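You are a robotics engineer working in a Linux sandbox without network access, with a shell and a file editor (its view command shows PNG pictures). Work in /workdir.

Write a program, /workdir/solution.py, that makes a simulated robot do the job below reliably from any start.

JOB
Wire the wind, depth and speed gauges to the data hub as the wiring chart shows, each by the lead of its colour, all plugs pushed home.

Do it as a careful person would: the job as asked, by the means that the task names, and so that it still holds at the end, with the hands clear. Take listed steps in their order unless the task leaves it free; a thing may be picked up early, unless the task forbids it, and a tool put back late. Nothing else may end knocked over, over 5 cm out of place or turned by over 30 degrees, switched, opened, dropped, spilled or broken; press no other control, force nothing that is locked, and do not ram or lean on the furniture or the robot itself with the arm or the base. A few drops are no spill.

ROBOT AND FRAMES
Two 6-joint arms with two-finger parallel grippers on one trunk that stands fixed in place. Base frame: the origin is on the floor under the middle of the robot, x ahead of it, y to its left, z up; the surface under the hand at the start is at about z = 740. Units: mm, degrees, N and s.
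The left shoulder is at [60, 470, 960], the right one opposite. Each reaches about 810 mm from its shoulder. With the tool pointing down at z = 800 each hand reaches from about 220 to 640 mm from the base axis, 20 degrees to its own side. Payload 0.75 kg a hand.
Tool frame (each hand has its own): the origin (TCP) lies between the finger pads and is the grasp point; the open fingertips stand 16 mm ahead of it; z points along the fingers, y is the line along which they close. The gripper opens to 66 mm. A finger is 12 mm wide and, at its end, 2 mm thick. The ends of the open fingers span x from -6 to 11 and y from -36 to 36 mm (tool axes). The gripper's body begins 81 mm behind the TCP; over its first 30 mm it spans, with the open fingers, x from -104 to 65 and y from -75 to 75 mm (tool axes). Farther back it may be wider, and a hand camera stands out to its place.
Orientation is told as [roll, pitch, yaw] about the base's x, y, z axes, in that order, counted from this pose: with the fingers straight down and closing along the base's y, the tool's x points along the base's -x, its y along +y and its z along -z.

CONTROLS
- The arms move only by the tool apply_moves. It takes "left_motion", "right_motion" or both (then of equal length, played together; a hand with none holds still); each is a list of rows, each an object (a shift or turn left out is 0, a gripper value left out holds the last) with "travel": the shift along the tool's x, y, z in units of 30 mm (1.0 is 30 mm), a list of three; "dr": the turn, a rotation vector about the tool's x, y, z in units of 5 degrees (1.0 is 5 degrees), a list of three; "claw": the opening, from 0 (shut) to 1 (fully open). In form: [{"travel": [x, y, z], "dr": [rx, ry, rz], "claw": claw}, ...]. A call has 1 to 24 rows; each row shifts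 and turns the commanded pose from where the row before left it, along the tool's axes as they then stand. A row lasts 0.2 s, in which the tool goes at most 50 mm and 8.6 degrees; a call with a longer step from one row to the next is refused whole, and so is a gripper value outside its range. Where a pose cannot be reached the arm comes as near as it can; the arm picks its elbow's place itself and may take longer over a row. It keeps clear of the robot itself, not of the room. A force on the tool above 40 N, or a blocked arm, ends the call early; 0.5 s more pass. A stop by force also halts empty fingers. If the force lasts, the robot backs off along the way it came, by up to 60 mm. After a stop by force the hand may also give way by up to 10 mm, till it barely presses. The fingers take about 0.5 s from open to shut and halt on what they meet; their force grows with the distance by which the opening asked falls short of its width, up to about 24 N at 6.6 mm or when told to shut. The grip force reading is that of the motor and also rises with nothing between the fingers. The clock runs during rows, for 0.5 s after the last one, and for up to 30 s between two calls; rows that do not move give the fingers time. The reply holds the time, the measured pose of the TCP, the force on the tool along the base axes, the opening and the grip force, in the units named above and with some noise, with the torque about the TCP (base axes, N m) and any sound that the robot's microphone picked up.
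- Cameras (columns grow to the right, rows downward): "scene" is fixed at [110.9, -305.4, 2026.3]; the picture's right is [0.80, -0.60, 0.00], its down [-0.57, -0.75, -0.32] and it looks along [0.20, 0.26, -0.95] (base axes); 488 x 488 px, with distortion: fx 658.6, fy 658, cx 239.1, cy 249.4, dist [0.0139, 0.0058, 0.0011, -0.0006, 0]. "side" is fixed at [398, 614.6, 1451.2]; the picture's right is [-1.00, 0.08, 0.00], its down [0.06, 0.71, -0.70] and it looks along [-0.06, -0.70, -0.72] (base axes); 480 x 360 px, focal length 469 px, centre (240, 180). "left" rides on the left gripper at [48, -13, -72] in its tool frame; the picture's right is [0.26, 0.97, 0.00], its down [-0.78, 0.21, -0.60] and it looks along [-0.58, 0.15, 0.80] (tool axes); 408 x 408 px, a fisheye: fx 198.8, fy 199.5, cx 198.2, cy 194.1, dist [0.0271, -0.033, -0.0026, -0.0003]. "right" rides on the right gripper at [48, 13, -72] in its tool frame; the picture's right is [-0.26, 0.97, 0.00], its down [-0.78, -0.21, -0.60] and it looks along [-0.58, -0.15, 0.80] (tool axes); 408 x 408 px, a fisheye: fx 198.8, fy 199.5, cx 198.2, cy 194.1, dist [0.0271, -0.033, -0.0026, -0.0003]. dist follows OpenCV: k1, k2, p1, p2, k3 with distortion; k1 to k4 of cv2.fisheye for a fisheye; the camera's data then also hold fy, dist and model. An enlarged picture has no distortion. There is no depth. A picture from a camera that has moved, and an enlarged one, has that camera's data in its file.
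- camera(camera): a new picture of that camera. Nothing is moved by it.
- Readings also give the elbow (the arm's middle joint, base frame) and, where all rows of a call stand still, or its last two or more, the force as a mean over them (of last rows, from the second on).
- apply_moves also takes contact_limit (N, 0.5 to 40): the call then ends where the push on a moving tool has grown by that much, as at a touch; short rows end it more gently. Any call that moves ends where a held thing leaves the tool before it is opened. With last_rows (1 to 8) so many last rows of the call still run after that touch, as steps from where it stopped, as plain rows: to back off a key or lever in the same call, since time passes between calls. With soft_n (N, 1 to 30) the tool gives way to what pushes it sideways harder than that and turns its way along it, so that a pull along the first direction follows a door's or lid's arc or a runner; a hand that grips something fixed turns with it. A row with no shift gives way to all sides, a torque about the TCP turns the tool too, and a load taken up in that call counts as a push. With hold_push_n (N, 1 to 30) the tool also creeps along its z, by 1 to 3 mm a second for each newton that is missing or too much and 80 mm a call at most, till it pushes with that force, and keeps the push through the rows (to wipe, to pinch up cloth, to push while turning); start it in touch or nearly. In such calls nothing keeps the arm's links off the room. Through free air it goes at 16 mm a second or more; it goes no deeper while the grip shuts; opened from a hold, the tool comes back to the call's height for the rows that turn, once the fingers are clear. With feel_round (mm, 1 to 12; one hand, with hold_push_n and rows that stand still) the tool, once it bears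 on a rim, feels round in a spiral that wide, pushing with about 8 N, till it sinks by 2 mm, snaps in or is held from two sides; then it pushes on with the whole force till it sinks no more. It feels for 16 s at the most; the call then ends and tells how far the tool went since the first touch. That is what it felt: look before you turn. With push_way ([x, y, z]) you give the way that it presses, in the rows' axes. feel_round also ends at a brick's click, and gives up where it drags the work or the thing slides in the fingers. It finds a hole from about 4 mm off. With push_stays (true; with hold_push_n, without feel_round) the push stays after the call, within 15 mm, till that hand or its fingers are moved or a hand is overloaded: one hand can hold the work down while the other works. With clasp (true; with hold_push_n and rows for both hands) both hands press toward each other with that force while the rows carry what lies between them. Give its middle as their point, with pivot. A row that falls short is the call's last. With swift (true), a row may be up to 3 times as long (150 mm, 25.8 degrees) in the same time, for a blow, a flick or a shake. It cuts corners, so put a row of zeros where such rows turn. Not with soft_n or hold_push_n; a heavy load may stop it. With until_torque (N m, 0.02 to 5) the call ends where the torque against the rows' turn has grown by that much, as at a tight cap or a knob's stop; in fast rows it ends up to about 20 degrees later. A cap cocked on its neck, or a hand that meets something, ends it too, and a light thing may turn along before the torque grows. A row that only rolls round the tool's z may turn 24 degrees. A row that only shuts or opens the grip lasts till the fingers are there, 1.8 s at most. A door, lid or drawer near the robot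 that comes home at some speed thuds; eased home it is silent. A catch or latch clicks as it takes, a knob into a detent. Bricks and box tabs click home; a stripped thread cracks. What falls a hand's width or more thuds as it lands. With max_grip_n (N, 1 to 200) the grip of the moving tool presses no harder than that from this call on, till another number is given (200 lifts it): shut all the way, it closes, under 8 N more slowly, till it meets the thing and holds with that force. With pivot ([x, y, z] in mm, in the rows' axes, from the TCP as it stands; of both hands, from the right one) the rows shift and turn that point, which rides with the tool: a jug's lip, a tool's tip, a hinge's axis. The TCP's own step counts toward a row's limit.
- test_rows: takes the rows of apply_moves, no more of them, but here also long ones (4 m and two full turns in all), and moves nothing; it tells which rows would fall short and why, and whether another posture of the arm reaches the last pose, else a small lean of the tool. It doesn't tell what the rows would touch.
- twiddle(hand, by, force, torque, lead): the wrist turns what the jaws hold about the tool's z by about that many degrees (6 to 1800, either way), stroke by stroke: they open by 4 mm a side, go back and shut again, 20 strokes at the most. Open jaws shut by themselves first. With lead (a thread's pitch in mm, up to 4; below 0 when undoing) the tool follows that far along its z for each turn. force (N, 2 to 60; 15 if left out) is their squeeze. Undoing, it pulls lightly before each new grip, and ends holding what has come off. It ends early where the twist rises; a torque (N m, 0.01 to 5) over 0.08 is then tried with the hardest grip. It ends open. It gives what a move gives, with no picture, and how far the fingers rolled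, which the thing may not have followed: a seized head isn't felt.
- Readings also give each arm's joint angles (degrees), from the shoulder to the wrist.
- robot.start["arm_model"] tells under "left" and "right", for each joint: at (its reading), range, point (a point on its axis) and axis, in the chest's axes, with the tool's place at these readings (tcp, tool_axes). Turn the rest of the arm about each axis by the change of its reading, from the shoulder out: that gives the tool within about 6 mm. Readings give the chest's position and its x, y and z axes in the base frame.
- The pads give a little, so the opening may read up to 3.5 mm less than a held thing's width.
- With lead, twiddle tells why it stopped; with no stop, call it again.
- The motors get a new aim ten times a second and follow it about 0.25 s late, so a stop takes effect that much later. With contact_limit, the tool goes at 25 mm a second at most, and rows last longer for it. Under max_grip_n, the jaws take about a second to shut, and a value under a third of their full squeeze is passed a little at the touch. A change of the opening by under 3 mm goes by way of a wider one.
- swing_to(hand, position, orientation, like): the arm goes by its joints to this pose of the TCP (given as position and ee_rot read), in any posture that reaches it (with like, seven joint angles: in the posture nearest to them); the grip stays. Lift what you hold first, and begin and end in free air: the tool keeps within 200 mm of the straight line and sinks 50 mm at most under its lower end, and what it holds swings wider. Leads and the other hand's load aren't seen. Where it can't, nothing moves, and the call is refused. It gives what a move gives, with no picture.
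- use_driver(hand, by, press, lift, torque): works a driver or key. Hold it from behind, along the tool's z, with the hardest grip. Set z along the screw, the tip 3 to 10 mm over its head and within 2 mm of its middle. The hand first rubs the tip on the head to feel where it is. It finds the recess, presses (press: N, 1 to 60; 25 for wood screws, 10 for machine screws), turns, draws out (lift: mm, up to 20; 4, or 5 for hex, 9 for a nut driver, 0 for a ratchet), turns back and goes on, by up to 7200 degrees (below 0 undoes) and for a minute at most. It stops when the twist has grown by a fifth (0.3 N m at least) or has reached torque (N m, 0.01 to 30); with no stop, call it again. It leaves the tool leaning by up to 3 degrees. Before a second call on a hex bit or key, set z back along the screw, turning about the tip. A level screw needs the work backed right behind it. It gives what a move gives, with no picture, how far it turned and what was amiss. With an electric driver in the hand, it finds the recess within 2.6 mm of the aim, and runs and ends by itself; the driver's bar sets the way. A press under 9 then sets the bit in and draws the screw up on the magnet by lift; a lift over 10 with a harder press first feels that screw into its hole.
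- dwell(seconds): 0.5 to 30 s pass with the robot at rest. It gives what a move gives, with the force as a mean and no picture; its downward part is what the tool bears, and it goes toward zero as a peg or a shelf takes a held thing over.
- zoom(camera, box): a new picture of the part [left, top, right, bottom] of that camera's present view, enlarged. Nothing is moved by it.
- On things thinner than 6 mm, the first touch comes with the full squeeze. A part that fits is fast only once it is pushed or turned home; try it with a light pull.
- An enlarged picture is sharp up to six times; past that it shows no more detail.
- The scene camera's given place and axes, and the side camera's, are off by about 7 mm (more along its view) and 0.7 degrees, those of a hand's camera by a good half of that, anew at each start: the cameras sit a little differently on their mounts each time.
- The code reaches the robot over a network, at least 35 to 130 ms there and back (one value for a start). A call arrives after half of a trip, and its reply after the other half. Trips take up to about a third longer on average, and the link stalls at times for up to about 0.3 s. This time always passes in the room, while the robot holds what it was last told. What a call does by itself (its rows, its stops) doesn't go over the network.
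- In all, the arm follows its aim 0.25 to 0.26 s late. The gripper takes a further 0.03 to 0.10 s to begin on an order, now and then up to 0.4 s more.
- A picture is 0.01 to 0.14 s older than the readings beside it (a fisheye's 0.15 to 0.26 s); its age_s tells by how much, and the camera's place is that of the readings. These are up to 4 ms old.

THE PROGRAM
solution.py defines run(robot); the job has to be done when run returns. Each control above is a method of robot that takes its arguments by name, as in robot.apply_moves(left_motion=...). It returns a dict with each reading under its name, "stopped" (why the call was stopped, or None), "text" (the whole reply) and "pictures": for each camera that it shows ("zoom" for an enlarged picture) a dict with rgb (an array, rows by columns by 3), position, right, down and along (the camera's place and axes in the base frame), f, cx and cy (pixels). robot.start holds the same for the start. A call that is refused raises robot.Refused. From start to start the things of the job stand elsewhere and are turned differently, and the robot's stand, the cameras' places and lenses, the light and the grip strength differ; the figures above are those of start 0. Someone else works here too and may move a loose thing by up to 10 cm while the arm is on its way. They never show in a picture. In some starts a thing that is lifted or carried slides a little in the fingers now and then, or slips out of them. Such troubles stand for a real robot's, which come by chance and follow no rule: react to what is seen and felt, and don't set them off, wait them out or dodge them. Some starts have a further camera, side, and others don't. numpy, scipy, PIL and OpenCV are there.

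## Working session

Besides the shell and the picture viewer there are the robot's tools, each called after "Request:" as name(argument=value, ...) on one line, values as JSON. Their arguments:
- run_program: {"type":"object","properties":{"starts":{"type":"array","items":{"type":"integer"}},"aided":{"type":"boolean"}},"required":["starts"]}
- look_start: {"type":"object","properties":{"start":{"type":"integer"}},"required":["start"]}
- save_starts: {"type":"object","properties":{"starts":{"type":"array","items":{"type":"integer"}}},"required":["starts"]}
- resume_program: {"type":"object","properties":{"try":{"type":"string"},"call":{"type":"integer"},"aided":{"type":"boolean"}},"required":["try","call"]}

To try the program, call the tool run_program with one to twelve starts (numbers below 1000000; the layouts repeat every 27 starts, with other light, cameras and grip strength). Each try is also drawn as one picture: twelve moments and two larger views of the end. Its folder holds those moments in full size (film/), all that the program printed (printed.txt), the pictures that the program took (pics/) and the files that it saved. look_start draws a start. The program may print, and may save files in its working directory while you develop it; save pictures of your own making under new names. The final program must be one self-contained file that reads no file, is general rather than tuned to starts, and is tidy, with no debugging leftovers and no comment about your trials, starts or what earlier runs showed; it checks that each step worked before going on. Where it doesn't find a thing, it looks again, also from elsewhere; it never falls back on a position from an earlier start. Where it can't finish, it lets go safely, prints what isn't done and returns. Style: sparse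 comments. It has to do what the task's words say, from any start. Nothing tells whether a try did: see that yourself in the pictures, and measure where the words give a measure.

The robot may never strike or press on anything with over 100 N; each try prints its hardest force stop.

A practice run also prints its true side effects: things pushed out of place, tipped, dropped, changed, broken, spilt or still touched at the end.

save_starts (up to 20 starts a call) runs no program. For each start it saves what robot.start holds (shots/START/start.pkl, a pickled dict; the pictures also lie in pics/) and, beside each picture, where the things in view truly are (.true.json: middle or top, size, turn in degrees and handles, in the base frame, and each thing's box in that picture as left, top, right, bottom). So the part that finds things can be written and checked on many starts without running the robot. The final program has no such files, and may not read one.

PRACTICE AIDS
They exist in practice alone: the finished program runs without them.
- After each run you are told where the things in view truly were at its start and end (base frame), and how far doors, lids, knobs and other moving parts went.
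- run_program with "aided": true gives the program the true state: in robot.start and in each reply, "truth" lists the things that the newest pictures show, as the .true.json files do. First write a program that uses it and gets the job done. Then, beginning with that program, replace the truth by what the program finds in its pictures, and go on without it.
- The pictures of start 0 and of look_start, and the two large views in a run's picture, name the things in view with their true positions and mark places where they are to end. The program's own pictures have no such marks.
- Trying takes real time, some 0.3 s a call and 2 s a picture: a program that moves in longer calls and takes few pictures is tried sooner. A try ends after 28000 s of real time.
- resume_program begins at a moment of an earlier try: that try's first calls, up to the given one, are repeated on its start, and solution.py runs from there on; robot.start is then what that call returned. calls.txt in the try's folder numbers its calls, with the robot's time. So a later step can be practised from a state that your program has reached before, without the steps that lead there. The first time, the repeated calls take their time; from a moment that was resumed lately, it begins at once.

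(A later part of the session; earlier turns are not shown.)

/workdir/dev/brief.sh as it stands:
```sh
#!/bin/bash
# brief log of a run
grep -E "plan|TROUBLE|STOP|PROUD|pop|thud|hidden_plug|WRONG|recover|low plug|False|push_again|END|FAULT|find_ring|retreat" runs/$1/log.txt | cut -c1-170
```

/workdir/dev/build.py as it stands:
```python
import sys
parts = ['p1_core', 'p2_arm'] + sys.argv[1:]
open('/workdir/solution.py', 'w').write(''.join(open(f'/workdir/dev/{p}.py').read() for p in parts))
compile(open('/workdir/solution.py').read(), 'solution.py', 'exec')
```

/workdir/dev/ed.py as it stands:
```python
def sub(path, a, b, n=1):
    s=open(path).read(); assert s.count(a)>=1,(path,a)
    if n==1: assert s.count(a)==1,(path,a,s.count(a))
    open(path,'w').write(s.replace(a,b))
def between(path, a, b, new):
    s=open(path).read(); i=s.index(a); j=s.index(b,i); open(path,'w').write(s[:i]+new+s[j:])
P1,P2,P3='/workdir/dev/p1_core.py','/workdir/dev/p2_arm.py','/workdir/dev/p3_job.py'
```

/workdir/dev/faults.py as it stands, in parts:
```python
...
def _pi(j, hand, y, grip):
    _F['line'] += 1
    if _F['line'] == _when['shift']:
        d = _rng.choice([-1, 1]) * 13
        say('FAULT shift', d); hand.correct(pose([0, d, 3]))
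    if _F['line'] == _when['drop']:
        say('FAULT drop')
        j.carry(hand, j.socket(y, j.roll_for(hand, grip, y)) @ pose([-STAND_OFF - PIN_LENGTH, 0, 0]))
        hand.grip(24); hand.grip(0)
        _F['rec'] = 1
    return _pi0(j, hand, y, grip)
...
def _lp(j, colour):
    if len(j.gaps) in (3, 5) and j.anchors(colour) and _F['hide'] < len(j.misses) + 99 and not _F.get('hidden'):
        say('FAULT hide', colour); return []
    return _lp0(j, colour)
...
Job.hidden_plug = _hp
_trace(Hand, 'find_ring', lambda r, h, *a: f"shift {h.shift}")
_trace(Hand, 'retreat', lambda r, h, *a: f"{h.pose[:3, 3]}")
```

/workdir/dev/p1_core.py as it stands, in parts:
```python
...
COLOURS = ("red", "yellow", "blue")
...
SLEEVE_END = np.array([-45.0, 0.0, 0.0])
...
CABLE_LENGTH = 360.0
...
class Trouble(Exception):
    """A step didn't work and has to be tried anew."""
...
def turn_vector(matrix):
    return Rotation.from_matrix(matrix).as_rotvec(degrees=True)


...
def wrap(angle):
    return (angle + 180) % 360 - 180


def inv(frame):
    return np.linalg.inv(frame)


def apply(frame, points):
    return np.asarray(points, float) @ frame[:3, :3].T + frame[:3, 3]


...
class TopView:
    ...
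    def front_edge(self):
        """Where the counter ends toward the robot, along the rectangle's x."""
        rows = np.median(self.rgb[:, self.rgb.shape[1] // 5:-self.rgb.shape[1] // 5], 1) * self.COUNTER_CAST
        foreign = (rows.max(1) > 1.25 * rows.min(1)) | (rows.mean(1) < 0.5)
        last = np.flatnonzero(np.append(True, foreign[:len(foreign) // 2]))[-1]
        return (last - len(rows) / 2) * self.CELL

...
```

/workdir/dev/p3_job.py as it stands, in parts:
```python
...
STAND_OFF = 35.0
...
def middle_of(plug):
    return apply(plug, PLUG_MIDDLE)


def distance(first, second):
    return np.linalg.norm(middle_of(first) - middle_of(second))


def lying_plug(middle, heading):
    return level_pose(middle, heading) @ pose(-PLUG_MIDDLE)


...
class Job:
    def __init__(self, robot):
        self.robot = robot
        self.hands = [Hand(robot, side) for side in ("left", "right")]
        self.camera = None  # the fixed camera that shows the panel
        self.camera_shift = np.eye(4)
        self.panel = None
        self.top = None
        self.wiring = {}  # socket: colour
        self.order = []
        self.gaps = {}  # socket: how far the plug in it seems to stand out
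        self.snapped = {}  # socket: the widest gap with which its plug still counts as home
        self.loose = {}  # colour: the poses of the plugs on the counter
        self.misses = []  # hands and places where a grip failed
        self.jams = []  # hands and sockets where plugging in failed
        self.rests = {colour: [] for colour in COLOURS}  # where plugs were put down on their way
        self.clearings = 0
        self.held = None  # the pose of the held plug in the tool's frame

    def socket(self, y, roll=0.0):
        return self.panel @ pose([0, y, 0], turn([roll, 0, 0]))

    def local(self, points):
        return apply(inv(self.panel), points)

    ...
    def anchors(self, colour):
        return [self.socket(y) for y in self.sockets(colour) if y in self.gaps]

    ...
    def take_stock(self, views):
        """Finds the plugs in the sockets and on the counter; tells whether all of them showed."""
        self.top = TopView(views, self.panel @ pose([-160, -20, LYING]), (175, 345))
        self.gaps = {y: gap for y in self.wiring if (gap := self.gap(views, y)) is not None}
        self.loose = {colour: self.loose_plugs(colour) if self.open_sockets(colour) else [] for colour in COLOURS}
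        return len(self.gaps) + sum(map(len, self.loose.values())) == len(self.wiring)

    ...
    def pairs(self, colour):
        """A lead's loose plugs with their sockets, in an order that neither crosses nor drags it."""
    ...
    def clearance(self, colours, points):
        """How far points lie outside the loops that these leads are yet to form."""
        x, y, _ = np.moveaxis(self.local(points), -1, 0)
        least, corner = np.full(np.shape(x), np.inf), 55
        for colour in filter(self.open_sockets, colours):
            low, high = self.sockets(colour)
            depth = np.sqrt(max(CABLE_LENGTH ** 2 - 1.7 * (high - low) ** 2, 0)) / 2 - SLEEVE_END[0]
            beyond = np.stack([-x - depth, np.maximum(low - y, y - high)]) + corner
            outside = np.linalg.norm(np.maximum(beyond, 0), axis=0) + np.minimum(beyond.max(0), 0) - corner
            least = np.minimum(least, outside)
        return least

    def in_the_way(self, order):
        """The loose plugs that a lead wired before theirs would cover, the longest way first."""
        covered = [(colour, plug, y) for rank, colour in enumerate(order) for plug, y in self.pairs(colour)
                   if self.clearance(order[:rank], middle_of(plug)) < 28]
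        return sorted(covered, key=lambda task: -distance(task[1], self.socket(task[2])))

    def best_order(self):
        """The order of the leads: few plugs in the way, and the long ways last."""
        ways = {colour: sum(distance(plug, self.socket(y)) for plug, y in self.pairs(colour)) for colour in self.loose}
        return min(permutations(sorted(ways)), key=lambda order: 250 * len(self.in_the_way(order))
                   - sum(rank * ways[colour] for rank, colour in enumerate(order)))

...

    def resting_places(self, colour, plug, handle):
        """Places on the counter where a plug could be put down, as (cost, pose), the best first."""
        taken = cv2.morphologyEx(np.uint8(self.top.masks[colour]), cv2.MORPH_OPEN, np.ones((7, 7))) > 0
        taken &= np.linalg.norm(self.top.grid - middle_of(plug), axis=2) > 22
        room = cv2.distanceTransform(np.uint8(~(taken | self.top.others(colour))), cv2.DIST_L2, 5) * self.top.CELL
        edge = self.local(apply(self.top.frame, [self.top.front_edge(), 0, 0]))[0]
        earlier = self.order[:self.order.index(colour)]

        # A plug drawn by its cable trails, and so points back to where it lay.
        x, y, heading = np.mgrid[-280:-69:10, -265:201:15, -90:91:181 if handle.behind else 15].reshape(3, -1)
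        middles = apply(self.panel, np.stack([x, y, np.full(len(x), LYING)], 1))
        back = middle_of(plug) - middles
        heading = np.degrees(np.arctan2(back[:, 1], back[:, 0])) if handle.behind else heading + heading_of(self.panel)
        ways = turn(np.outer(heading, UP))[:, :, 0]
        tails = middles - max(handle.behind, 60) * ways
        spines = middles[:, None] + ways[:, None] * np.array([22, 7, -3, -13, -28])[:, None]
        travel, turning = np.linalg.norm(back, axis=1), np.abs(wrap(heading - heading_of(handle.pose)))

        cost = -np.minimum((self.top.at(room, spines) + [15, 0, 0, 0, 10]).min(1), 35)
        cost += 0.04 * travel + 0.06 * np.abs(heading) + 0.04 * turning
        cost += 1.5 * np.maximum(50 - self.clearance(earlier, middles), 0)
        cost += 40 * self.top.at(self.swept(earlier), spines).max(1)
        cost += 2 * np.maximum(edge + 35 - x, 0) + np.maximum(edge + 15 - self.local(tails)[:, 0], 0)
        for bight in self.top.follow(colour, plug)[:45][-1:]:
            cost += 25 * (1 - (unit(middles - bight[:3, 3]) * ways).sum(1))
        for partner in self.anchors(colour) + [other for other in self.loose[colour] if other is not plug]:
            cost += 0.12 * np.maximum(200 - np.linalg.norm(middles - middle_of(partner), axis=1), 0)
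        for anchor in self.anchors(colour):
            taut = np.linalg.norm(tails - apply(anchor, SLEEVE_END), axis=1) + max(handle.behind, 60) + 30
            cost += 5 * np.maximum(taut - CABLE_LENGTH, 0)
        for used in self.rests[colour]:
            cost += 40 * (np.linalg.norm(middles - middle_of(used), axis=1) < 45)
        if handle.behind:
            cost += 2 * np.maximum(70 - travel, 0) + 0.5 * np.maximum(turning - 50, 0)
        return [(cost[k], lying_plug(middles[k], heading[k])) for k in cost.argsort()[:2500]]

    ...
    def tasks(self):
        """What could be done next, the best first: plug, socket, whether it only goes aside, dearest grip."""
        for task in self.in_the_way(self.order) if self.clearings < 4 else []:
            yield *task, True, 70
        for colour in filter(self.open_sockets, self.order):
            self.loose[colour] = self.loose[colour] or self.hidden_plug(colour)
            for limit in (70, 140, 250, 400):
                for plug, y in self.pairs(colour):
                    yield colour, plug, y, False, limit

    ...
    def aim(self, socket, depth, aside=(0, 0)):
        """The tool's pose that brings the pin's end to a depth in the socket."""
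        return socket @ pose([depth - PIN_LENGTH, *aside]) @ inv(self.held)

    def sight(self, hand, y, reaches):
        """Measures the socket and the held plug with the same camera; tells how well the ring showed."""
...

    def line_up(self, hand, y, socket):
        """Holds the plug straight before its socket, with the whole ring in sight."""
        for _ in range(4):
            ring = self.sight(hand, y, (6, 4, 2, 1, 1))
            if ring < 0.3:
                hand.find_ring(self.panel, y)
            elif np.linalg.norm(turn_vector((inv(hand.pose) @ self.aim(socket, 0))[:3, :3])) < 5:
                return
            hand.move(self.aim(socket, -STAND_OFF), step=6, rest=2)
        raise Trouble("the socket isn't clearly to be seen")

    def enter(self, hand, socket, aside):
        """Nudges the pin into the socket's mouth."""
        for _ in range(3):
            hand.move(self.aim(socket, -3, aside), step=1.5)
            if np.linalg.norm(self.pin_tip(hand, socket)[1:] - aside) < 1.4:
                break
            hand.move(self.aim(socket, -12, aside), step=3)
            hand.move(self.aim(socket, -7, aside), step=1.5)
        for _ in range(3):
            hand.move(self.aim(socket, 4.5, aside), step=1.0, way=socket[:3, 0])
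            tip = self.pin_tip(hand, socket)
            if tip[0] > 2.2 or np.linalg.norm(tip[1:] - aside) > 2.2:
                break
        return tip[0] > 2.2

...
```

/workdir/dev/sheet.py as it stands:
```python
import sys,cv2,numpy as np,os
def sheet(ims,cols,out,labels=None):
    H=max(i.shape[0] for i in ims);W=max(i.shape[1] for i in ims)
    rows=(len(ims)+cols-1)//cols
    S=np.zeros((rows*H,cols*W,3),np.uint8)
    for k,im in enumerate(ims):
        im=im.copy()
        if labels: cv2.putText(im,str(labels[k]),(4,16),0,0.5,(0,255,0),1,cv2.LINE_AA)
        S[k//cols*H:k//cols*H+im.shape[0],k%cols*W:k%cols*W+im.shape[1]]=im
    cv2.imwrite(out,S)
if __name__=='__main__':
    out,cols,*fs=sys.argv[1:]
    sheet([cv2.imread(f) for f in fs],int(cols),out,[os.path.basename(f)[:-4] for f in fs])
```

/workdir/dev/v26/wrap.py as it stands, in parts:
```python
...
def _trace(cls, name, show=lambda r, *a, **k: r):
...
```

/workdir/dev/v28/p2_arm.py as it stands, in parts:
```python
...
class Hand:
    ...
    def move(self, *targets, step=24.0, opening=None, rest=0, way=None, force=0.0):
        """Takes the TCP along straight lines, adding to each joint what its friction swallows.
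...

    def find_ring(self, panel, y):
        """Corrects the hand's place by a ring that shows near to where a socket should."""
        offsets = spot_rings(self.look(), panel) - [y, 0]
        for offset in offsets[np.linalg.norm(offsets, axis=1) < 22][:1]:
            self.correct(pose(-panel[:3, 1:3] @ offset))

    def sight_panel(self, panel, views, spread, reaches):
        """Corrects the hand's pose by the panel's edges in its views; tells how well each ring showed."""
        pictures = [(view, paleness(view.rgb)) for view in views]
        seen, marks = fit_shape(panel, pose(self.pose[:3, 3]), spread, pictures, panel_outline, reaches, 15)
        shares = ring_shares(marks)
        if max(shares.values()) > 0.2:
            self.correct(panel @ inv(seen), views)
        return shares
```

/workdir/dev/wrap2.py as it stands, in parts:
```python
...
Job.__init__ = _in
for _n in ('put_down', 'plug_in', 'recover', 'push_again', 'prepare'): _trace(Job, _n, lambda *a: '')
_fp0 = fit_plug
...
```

View /workdir/tmp/a.png

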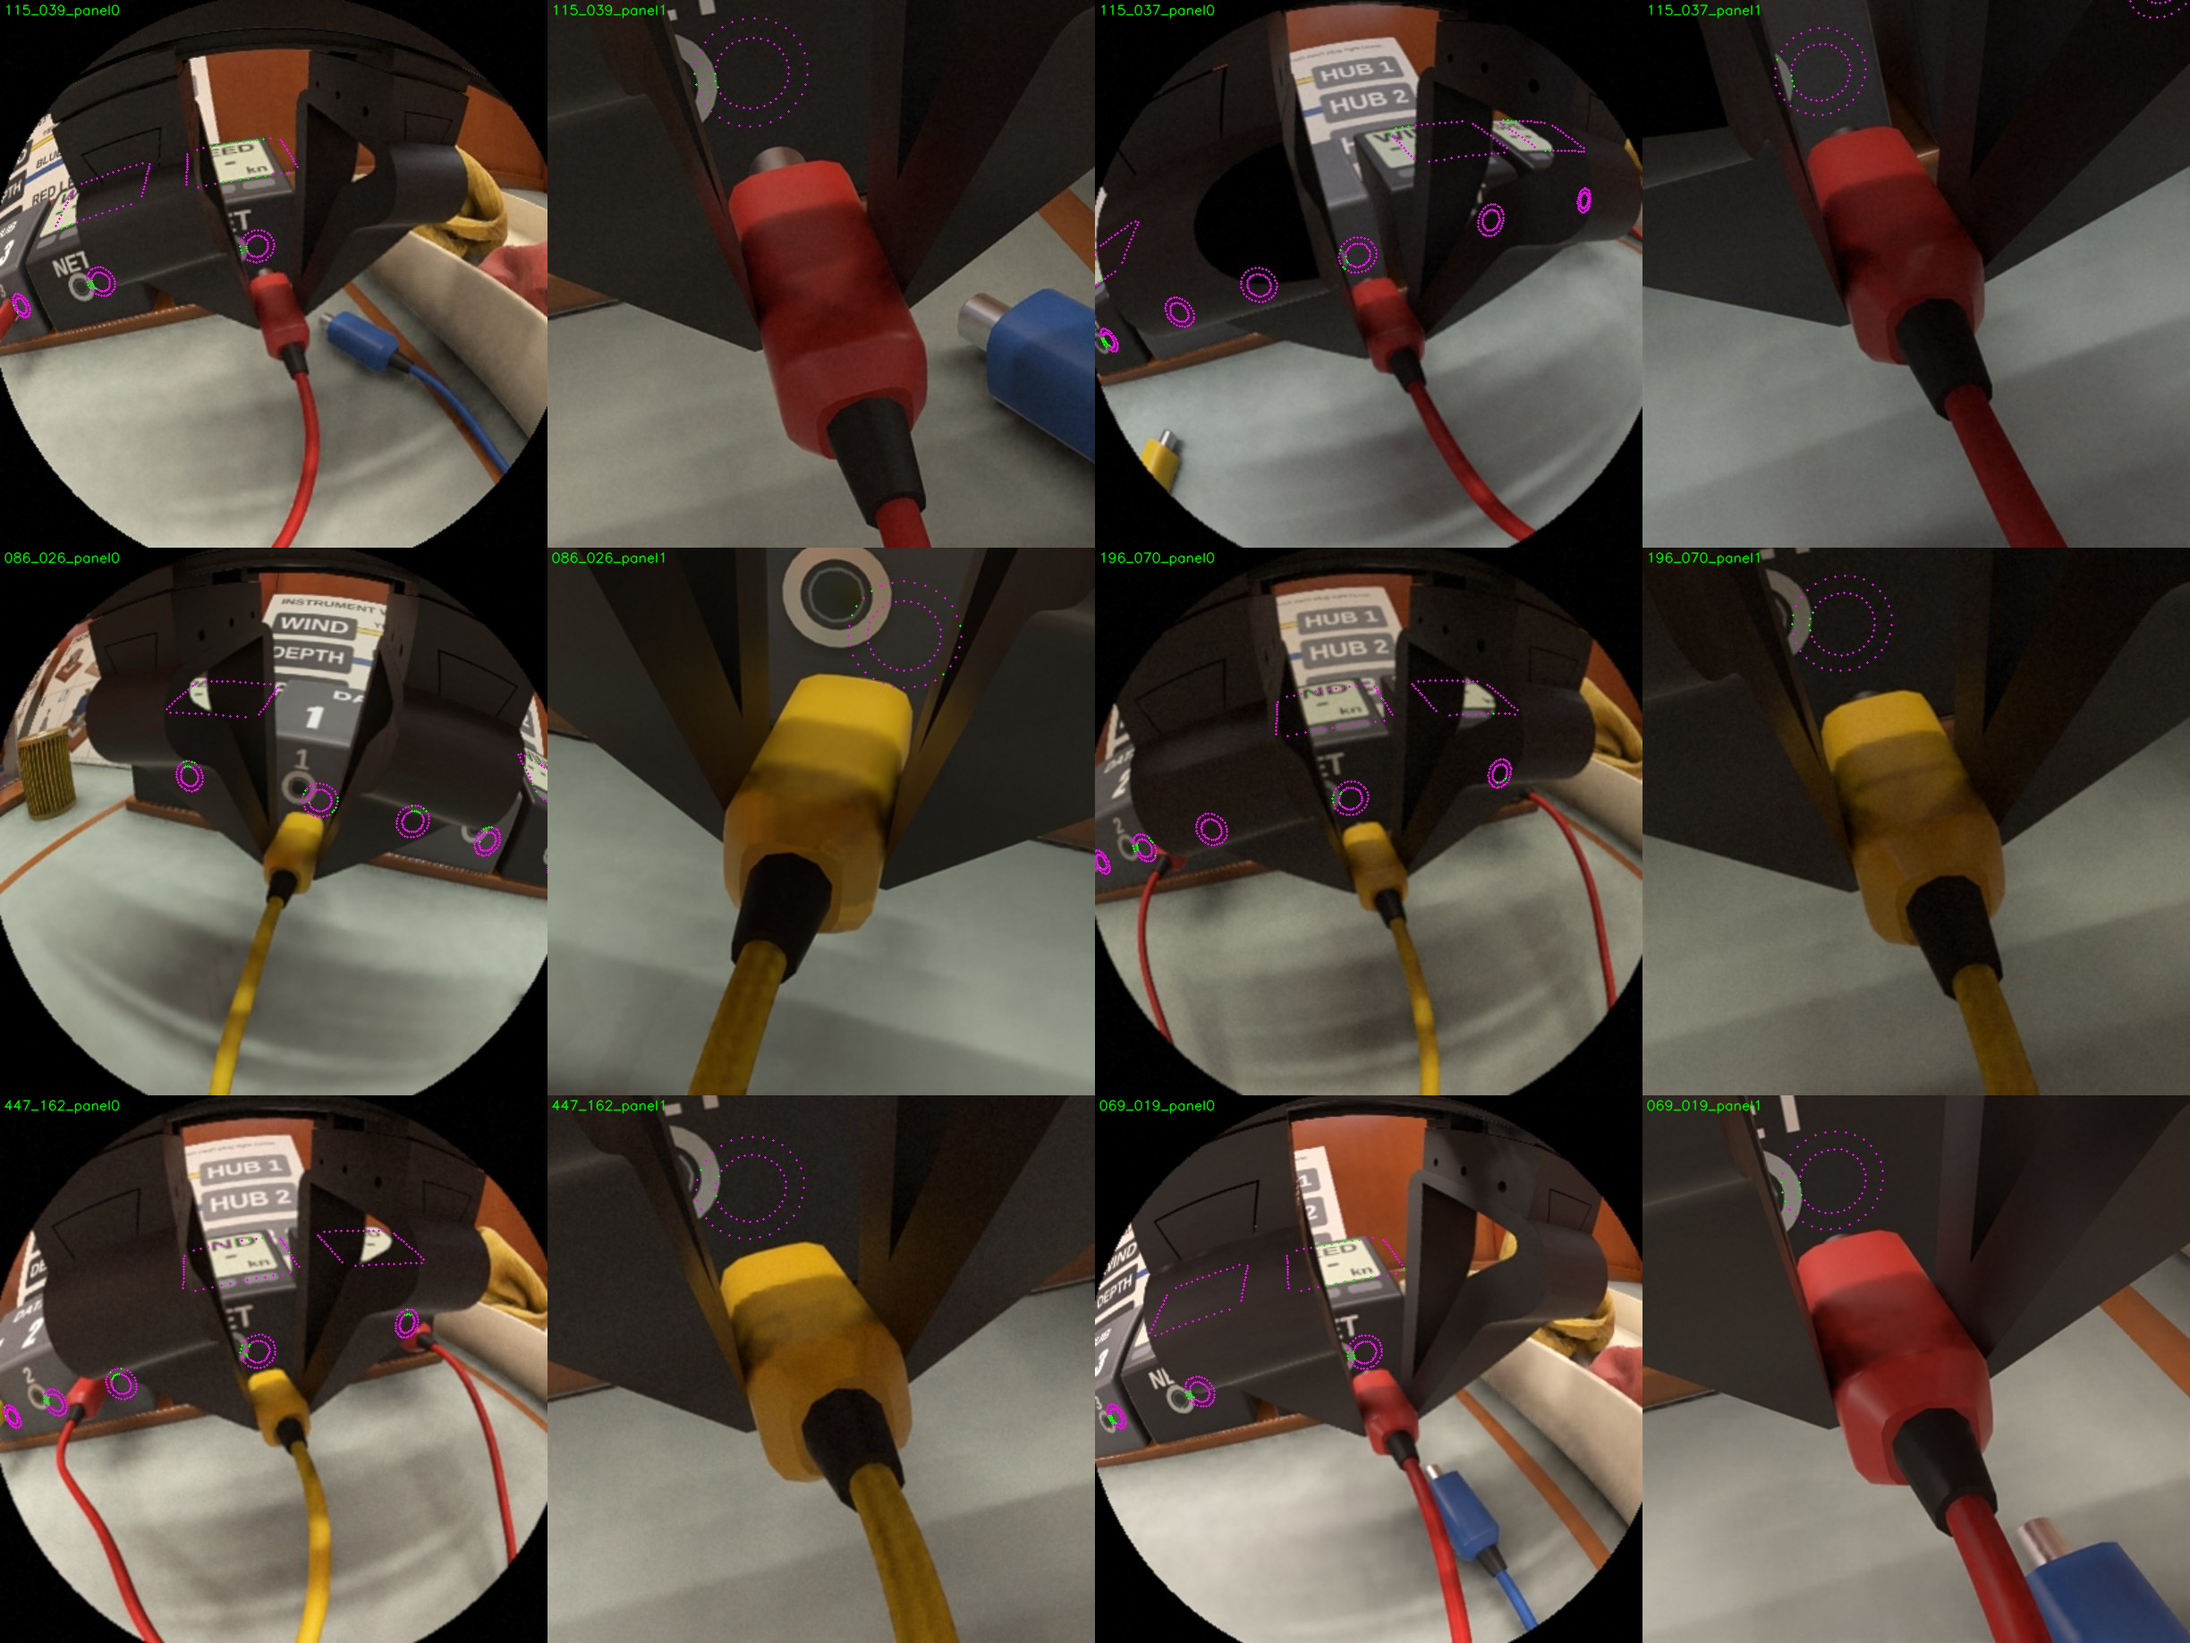

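```bash
cd /workdir; grep -E "take_stock|plan|thud|SOUND heard: [^s]" runs/030_start1/log.txt | awk '{print}' | cut -c1-170 | sed -n '1,200p' | grep -n "" | sed -n '24,52p'; grep -h "sight ring" runs/02[89]*/log.txt | awk '{for(i=1;i<=NF;i++) if($i=="ring") print $(i+1)}' | sort -n | head -20 | tr '\n' ' '
```

```text
24:[301  481] plan yellow (-196,-68 h-75) -> -137.5: right pitch 25 roll 0
25:[335  521] take_stock b:(-187,-269 h-30)(-229,-9 h53) y:(-81,94 h45)(-99,-154 h-7) gaps {-237.5: 0.2, -55.0: 0.3} z1712 True
26:[335  521] plan yellow (-99,-154 h-7) -> -137.5: right pitch 25 roll 0
27:[368  558] take_stock b:(-187,-269 h-30)(-229,-9 h53) y:(-82,92 h45)(-99,-151 h-7) gaps {-237.5: 0.1, -55.0: 0.3} z1712 True
28:[368  558] plan yellow (-99,-151 h-7) -> -137.5: right pitch 25 roll 0
29:[401  594] take_stock b:(-187,-269 h-30)(-229,-9 h53) y:(-82,92 h45)(-92,-158 h-15) gaps {-237.5: 0.1, -55.0: 0.3} z1712 True
30:[401  594] plan yellow (-92,-158 h-15) -> -137.5: right pitch 25 roll 0
31:[411  612] take_stock b:(-187,-269 h-30)(-229,-9 h53) y:(-92,-158 h-15)(-82,92 h45) gaps {-237.5: 0.1, -55.0: 0.3} z1712 True
32:[411  612] plan yellow (-92,-158 h-15) -> -137.5: right pitch 25 roll 0
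33:[421  630] take_stock b:(-187,-269 h-30)(-229,-9 h53) y:(-92,-158 h-15)(-82,92 h45) gaps {-237.5: 0.1, -55.0: 0.3} z1712 True
34:[421  630] plan yellow (-92,-158 h-15) -> -137.5: right pitch 15 CABLE41 cost 35 open 16 RELAY to (-249,-101 h-20)
35:[429  646] take_stock b:(-187,-269 h-30)(-229,-9 h53) y:(-92,-158 h-15)(-82,92 h45) gaps {-237.5: 0.2, -55.0: 0.3} z1712 True
36:[429  646] plan yellow (-92,-158 h-15) -> -137.5: left pitch 25 CABLE61 cost 37 open 16 RELAY to (-267,-94 h-20)
37:[447  680] take_stock b:(-187,-269 h-30)(-282,36 h68) y:(-195,-142 h-30)(-101,60 h23) gaps {-237.5: 0.1, -55.0: 0.3} z1712 True
38:[447  680] plan yellow (-195,-142 h-30) -> -137.5: right pitch 25 roll 0
39:[457  699] take_stock b:(-187,-269 h-30)(-282,36 h68) y:(-195,-142 h-30)(-101,60 h23) gaps {-237.5: 0.1, -55.0: 0.4} z1712 True
40:[457  699] plan yellow (-195,-142 h-30) -> -137.5: right pitch 25 roll 0
41:[467  718] take_stock b:(-187,-269 h-30)(-282,36 h68) y:(-195,-142 h-30)(-101,60 h23) gaps {-237.5: 0.1, -55.0: 0.4} z1712 True
42:[467  718] plan yellow (-195,-142 h-30) -> -137.5: left pitch 25 RELAY to (-120,-145 h-45)
43:[486  753] take_stock b:(-187,-269 h-30)(-280,35 h68) y:(-125,-144 h-37)(-100,60 h15) gaps {-237.5: 0.2, -55.0: 0.3} z1712 True
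44:[486  753] plan yellow (-125,-144 h-37) -> -137.5: left pitch 25 RELAY to (-220,-115 h-60)
45:[497  776]    SOUND heard: thud, thud, thud
46:[505  788] take_stock y:(-110,56 h0)(-220,-112 h-52) gaps {-237.5: 0.1, -55.0: 0.3} z1712 False
47:[527  809] take_stock y:(-109,55 h-7)(-221,-111 h-52) gaps {-237.5: 1.3, -55.0: 0.1} z1174 False
48:[549  830] take_stock y:(-109,55 h-7)(-221,-114 h-60) gaps {-237.5: 1.2, -55.0: 0.4} z1210 False
49:[549  830] plan yellow (-221,-114 h-60) -> -137.5: left pitch 15 RELAY to (-230,-160 h-60)
50:[568  863] take_stock y:(-110,55 h0)(-232,-162 h-60) gaps {-237.5: 0.2, -55.0: 0.3} z1712 False
51:[590  884] take_stock y:(-109,55 h0)(-236,-156 h-60) gaps {-237.5: 1.1, -55.0: -0.0} z1180 False
52:[612  904] take_stock y:(-109,55 h0)(-237,-156 h-60) gaps {-237.5: 1.0, -55.0: 0.5} z1208 False
0.17 0.34 0.39 0.41 0.41 0.42 0.44 0.47 0.47 0.48 0.50 0.50 0.52 0.52 0.52 0.53 0.55 0.55 0.55 0.56 
```

```bash
cd /workdir; D=runs/030_start1/dbg; python3 dev/sheet.py tmp/a.png 2 $D/top073.png $D/top429.png $D/top447.png $D/top486.png
```

```text
(no output)
```

View /workdir/tmp/a.png

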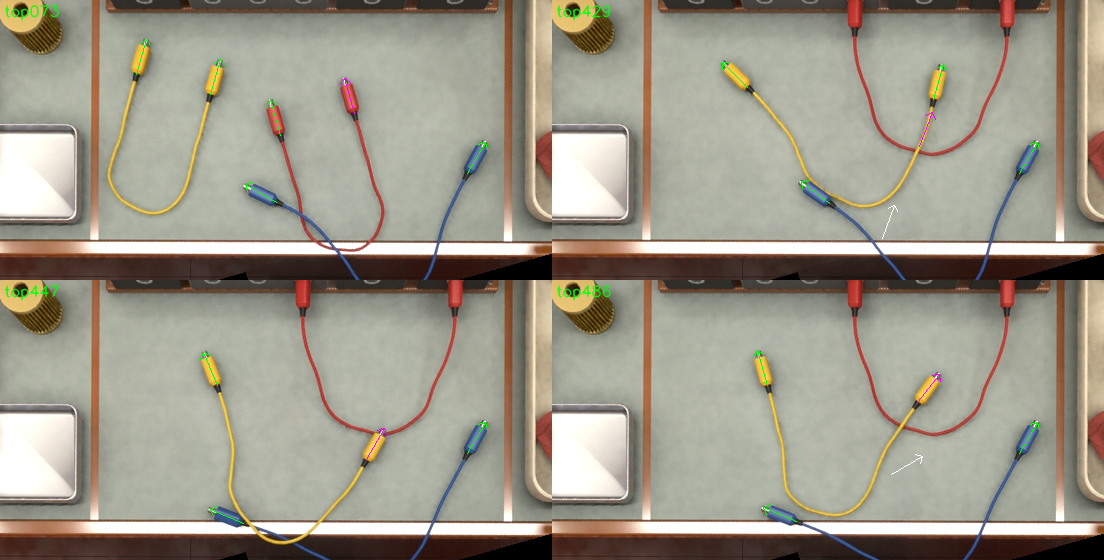

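```bash
cd /workdir; mkdir -p dev/v29; cp dev/p?_*.py dev/v29/; cat > tmp/e.py <<'E'
import sys; sys.path.insert(0,'dev')
from ed import *
between(P2,'    def find_ring(self','    def sight_panel','')
sub(P2,'if max(shares.values()) > 0.2:','if max(shares.values()) > 0.3:')
between(P3,'    def line_up(self','    def enter(self','''    def seek_ring(self, hand, y, socket):
        """Shifts the plug about before the panel until the socket's ring shows between the fingers."""
        tilt, shift = hand.tilt, hand.shift
        for up, aside in product((0, 8, -8), (0, 10, -10)):
            hand.tilt, hand.shift = tilt, shift + self.panel[:3, :3] @ [0, aside, up]
            hand.move(self.aim(socket, -STAND_OFF), step=6, rest=2)
            if self.sight(hand, y, (6, 4, 2, 1, 1)) > 0.45:
                return
        hand.tilt, hand.shift = tilt, shift
        raise Trouble("the socket isn't clearly to be seen")

    def line_up(self, hand, y, socket):
        """Holds the plug straight before its socket, with the ring in sight."""
        for _ in range(4):
            if self.sight(hand, y, (6, 4, 2, 1, 1)) < 0.35:
                self.seek_ring(hand, y, socket)
            if np.linalg.norm(turn_vector((inv(hand.pose) @ self.aim(socket, 0))[:3, :3])) < 5:
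                return
            hand.move(self.aim(socket, -STAND_OFF), step=6, rest=2)
        raise Trouble("the plug doesn't come straight before its socket")

''')
sub(P3,'''def lying_plug(middle''','''def loop_depth(span):
    """How far a lead's loop reaches back from two plugs that lie so far apart."""
    return np.sqrt(np.maximum(CABLE_LENGTH ** 2 - 1.7 * span ** 2, 0)) / 2 - SLEEVE_END[0]


def lying_plug(middle''')
sub(P3,'''            depth = np.sqrt(max(CABLE_LENGTH ** 2 - 1.7 * (high - low) ** 2, 0)) / 2 - SLEEVE_END[0]
            beyond = np.stack([-x - depth, np''','''            beyond = np.stack([-x - loop_depth(high - low), np''')
sub(P3,'''        for partner in self.anchors(colour) + [other for other in self.loose[colour] if other is not plug]:
            cost += 0.12 * np.maximum(200 - np.linalg.norm(middles - middle_of(partner), axis=1), 0)
''','''        for partner in self.anchors(colour) + [other for other in self.loose[colour] if other is not plug]:
            cost += 0.12 * np.maximum(200 - np.linalg.norm(middles - middle_of(partner), axis=1), 0)
            cost += 2 * self.shove(colour, plug, partner, middles)
''')
sub(P3,'''    def resting_places(self''','''    def shove(self, colour, plug, partner, middles):
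        """How far a lead's loop would push other plugs toward the counter's edge, with its plug put at these places."""
        end, ends = self.local(middle_of(partner)), self.local(np.vstack([middle_of(plug), middles]))
        bights = (ends[:, 0] + end[0]) / 2 - loop_depth(np.linalg.norm(ends - end, axis=1))
        pushed = np.zeros(len(middles))
        for other in [other for name in COLOURS if name != colour for other in self.loose[name]]:
            x, y, _ = self.local(middle_of(other))
            behind = np.abs(2 * y - ends[1:, 1] - end[1]) < np.abs(ends[1:, 1] - end[1]) + 60
            pushed += behind * np.maximum(bights[0] - bights[1:] - max(x - self.edge - 70, 0), 0)
        return pushed

    def resting_places(self''')
sub(P3,'''        edge = self.local(apply(self.top.frame, [self.top.front_edge(), 0, 0]))[0]
''','')
sub(P3,'2 * np.maximum(edge + 35 - x, 0) + np.maximum(edge + 15','2 * np.maximum(self.edge + 35 - x, 0) + np.maximum(self.edge + 15')
sub(P3,'''        self.gaps = {y: gap for y in self.wiring if''','''        self.edge = self.local(apply(self.top.frame, [self.top.front_edge(), 0, 0]))[0]
        self.gaps = {y: gap for y in self.wiring if''')
sub(P3,'''        self.top = None
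        self.wiring''','''        self.top = None
        self.edge = None  # the counter's front edge, along the panel's x
        self.wiring''')
sub(P3,'''        """How far points lie outside the loops that these leads are yet to form."""''','''        """How far points lie outside the loops that these leads are yet to form."""''')
between(P3,'    def in_the_way(self','    def best_order','''    def in_the_way(self, order):
        """The loose plugs that a lead wired before theirs would cover or push off the counter, the longest way first."""
        tasks = []
        for rank, colour in enumerate(order):
            for plug, y in self.pairs(colour):
                clearance = self.clearance(order[:rank], middle_of(plug))
                if clearance < (250 if self.local(middle_of(plug))[0] < self.edge + 20 else 28):
                    tasks.append((colour, plug, y))
        return sorted(tasks, key=lambda task: -distance(task[1], self.socket(task[2])))

''')
sub(P3,'if self.clearings < 4 else','if self.clearings < 5 else')
sub('/workdir/dev/faults.py','''_trace(Hand, 'find_ring', lambda r, h, *a: f"shift {h.shift}")''','')
sub('/workdir/dev/wrap.py',"for _n in ('put_down',","for _n in ('seek_ring', 'put_down',")
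E
python3 tmp/e.py; sed -i 's/find_ring/seek_ring/' dev/brief.sh; python3 dev/build.py p3_job wrap wrap2; for r in 029_start22 029_start24 029_start21; do timeout 280 python3 dev/replay.py $r 2>&1 | tail -2; grep plan tmp/rp/$r/log.txt; done
```

```text
replay ends at 234 apply_moves
calls 234 troubles 0
[ 38   51] plan blue (-125,-68 h15) -> 137.5: left pitch 15 ASIDE RELAY to (-220,35 h60)
[ 56   88] plan blue (-104,-161 h8) -> 0.0: right pitch 15 ASIDE RELAY to (-190,-265 h-45)
[ 73  122] plan red (-106,-115 h15) -> -237.5: right pitch 25 roll 0
[103  173] plan red (-122,-24 h45) -> -55.0: left pitch 25 roll -10
[135  231] plan yellow (-82,107 h0) -> -137.5: left pitch 15 RELAY to (-180,-55 h-45)
[152  265] plan yellow (-177,-51 h-45) -> -137.5: right pitch 25 roll 0
[179  311] plan blue (-195,11 h38) -> 137.5: left pitch 15 ASIDE CABLE41 cost 35 open 16 RELAY to (-263,-89 h56)
[196  345] plan yellow (-181,60 h75) -> 55.0: left pitch 25 roll 0
[225  396] plan blue (-190,-260 h-15) -> 0.0: right pitch 25 RELAY to (-70,-10 h15)
calls 275 troubles 0
[ 38   51] plan blue (-151,-178 h8) -> 137.5: right pitch 15 ASIDE RELAY to (-230,5 h60)
[ 56   89] plan red (-72,-100 h23) -> -237.5: right pitch 25 roll 0
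[ 89  143] plan red (-104,-12 h45) -> -55.0: left pitch 25 roll -10
[127  206] plan yellow (-115,85 h-7) -> -137.5: left pitch 15 RELAY to (-190,-55 h-45)
[144  239] plan yellow (-185,-49 h-45) -> -137.5: right pitch 16 roll 0
[174  285] plan yellow (-109,131 h60) -> 55.0: left pitch 25 roll 0
[200  328] plan blue (-136,-270 h-22) -> 0.0: right pitch 25 RELAY to (-70,-10 h30)
[219  362] plan blue (-226,9 h68) -> 137.5: left pitch 25 roll 0
[248  409] plan blue (-70,-6 h0) -> 0.0: left pitch 25 roll 0
replay ends at 66 apply_moves
calls 66 troubles 0
[ 38   51] plan blue (-58,-172 h-38) -> 137.5: left pitch 15 ASIDE RELAY to (-230,-85 h75)
[ 57   93] plan blue (-118,-249 h7) -> 0.0: right pitch 15 ASIDE RELAY to (-190,-265 h-0)Traceback (most recent call last):
  File "/workdir/tmp/e.py", line 76, in <module>
    sub('/workdir/dev/wrap.py',"for _n in ('put_down',","for _n in ('seek_ring', 'put_down',")
    ~~~^^^^^^^^^^^^^^^^^^^^^^^^^^^^^^^^^^^^^^^^^^^^^^^^^^^^^^^^^^^^^^^^^^^^^^^^^^^^^^^^^^^^^^^
  File "/workdir/dev/ed.py", line 2, in sub
    s=open(path).read(); assert s.count(a)>=1,(path,a)
                                ^^^^^^^^^^^^^
AssertionError: ('/workdir/dev/wrap.py', "for _n in ('put_down',")
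```

```bash
cd /workdir; sed -i "s/for _n in ('put_down',/for _n in ('seek_ring', 'put_down',/" dev/wrap2.py; sed -i "s/say('FAULT shift', d); hand.correct(pose(\[0, d, 3\]))/e = _rng.uniform(-6, 6); say('FAULT shift', d, e); hand.correct(pose([0, d, e]))/" dev/faults.py; sed -i "s/if len(j.gaps) in (3, 5) and/if len(j.gaps) == 5 and/" dev/faults.py; grep -n "FAULT shift" dev/faults.py; python3 dev/build.py p3_job wrap wrap2 faults
```

```text
29:        e = _rng.uniform(-6, 6); say('FAULT shift', d, e); hand.correct(pose([0, d, e]))
```

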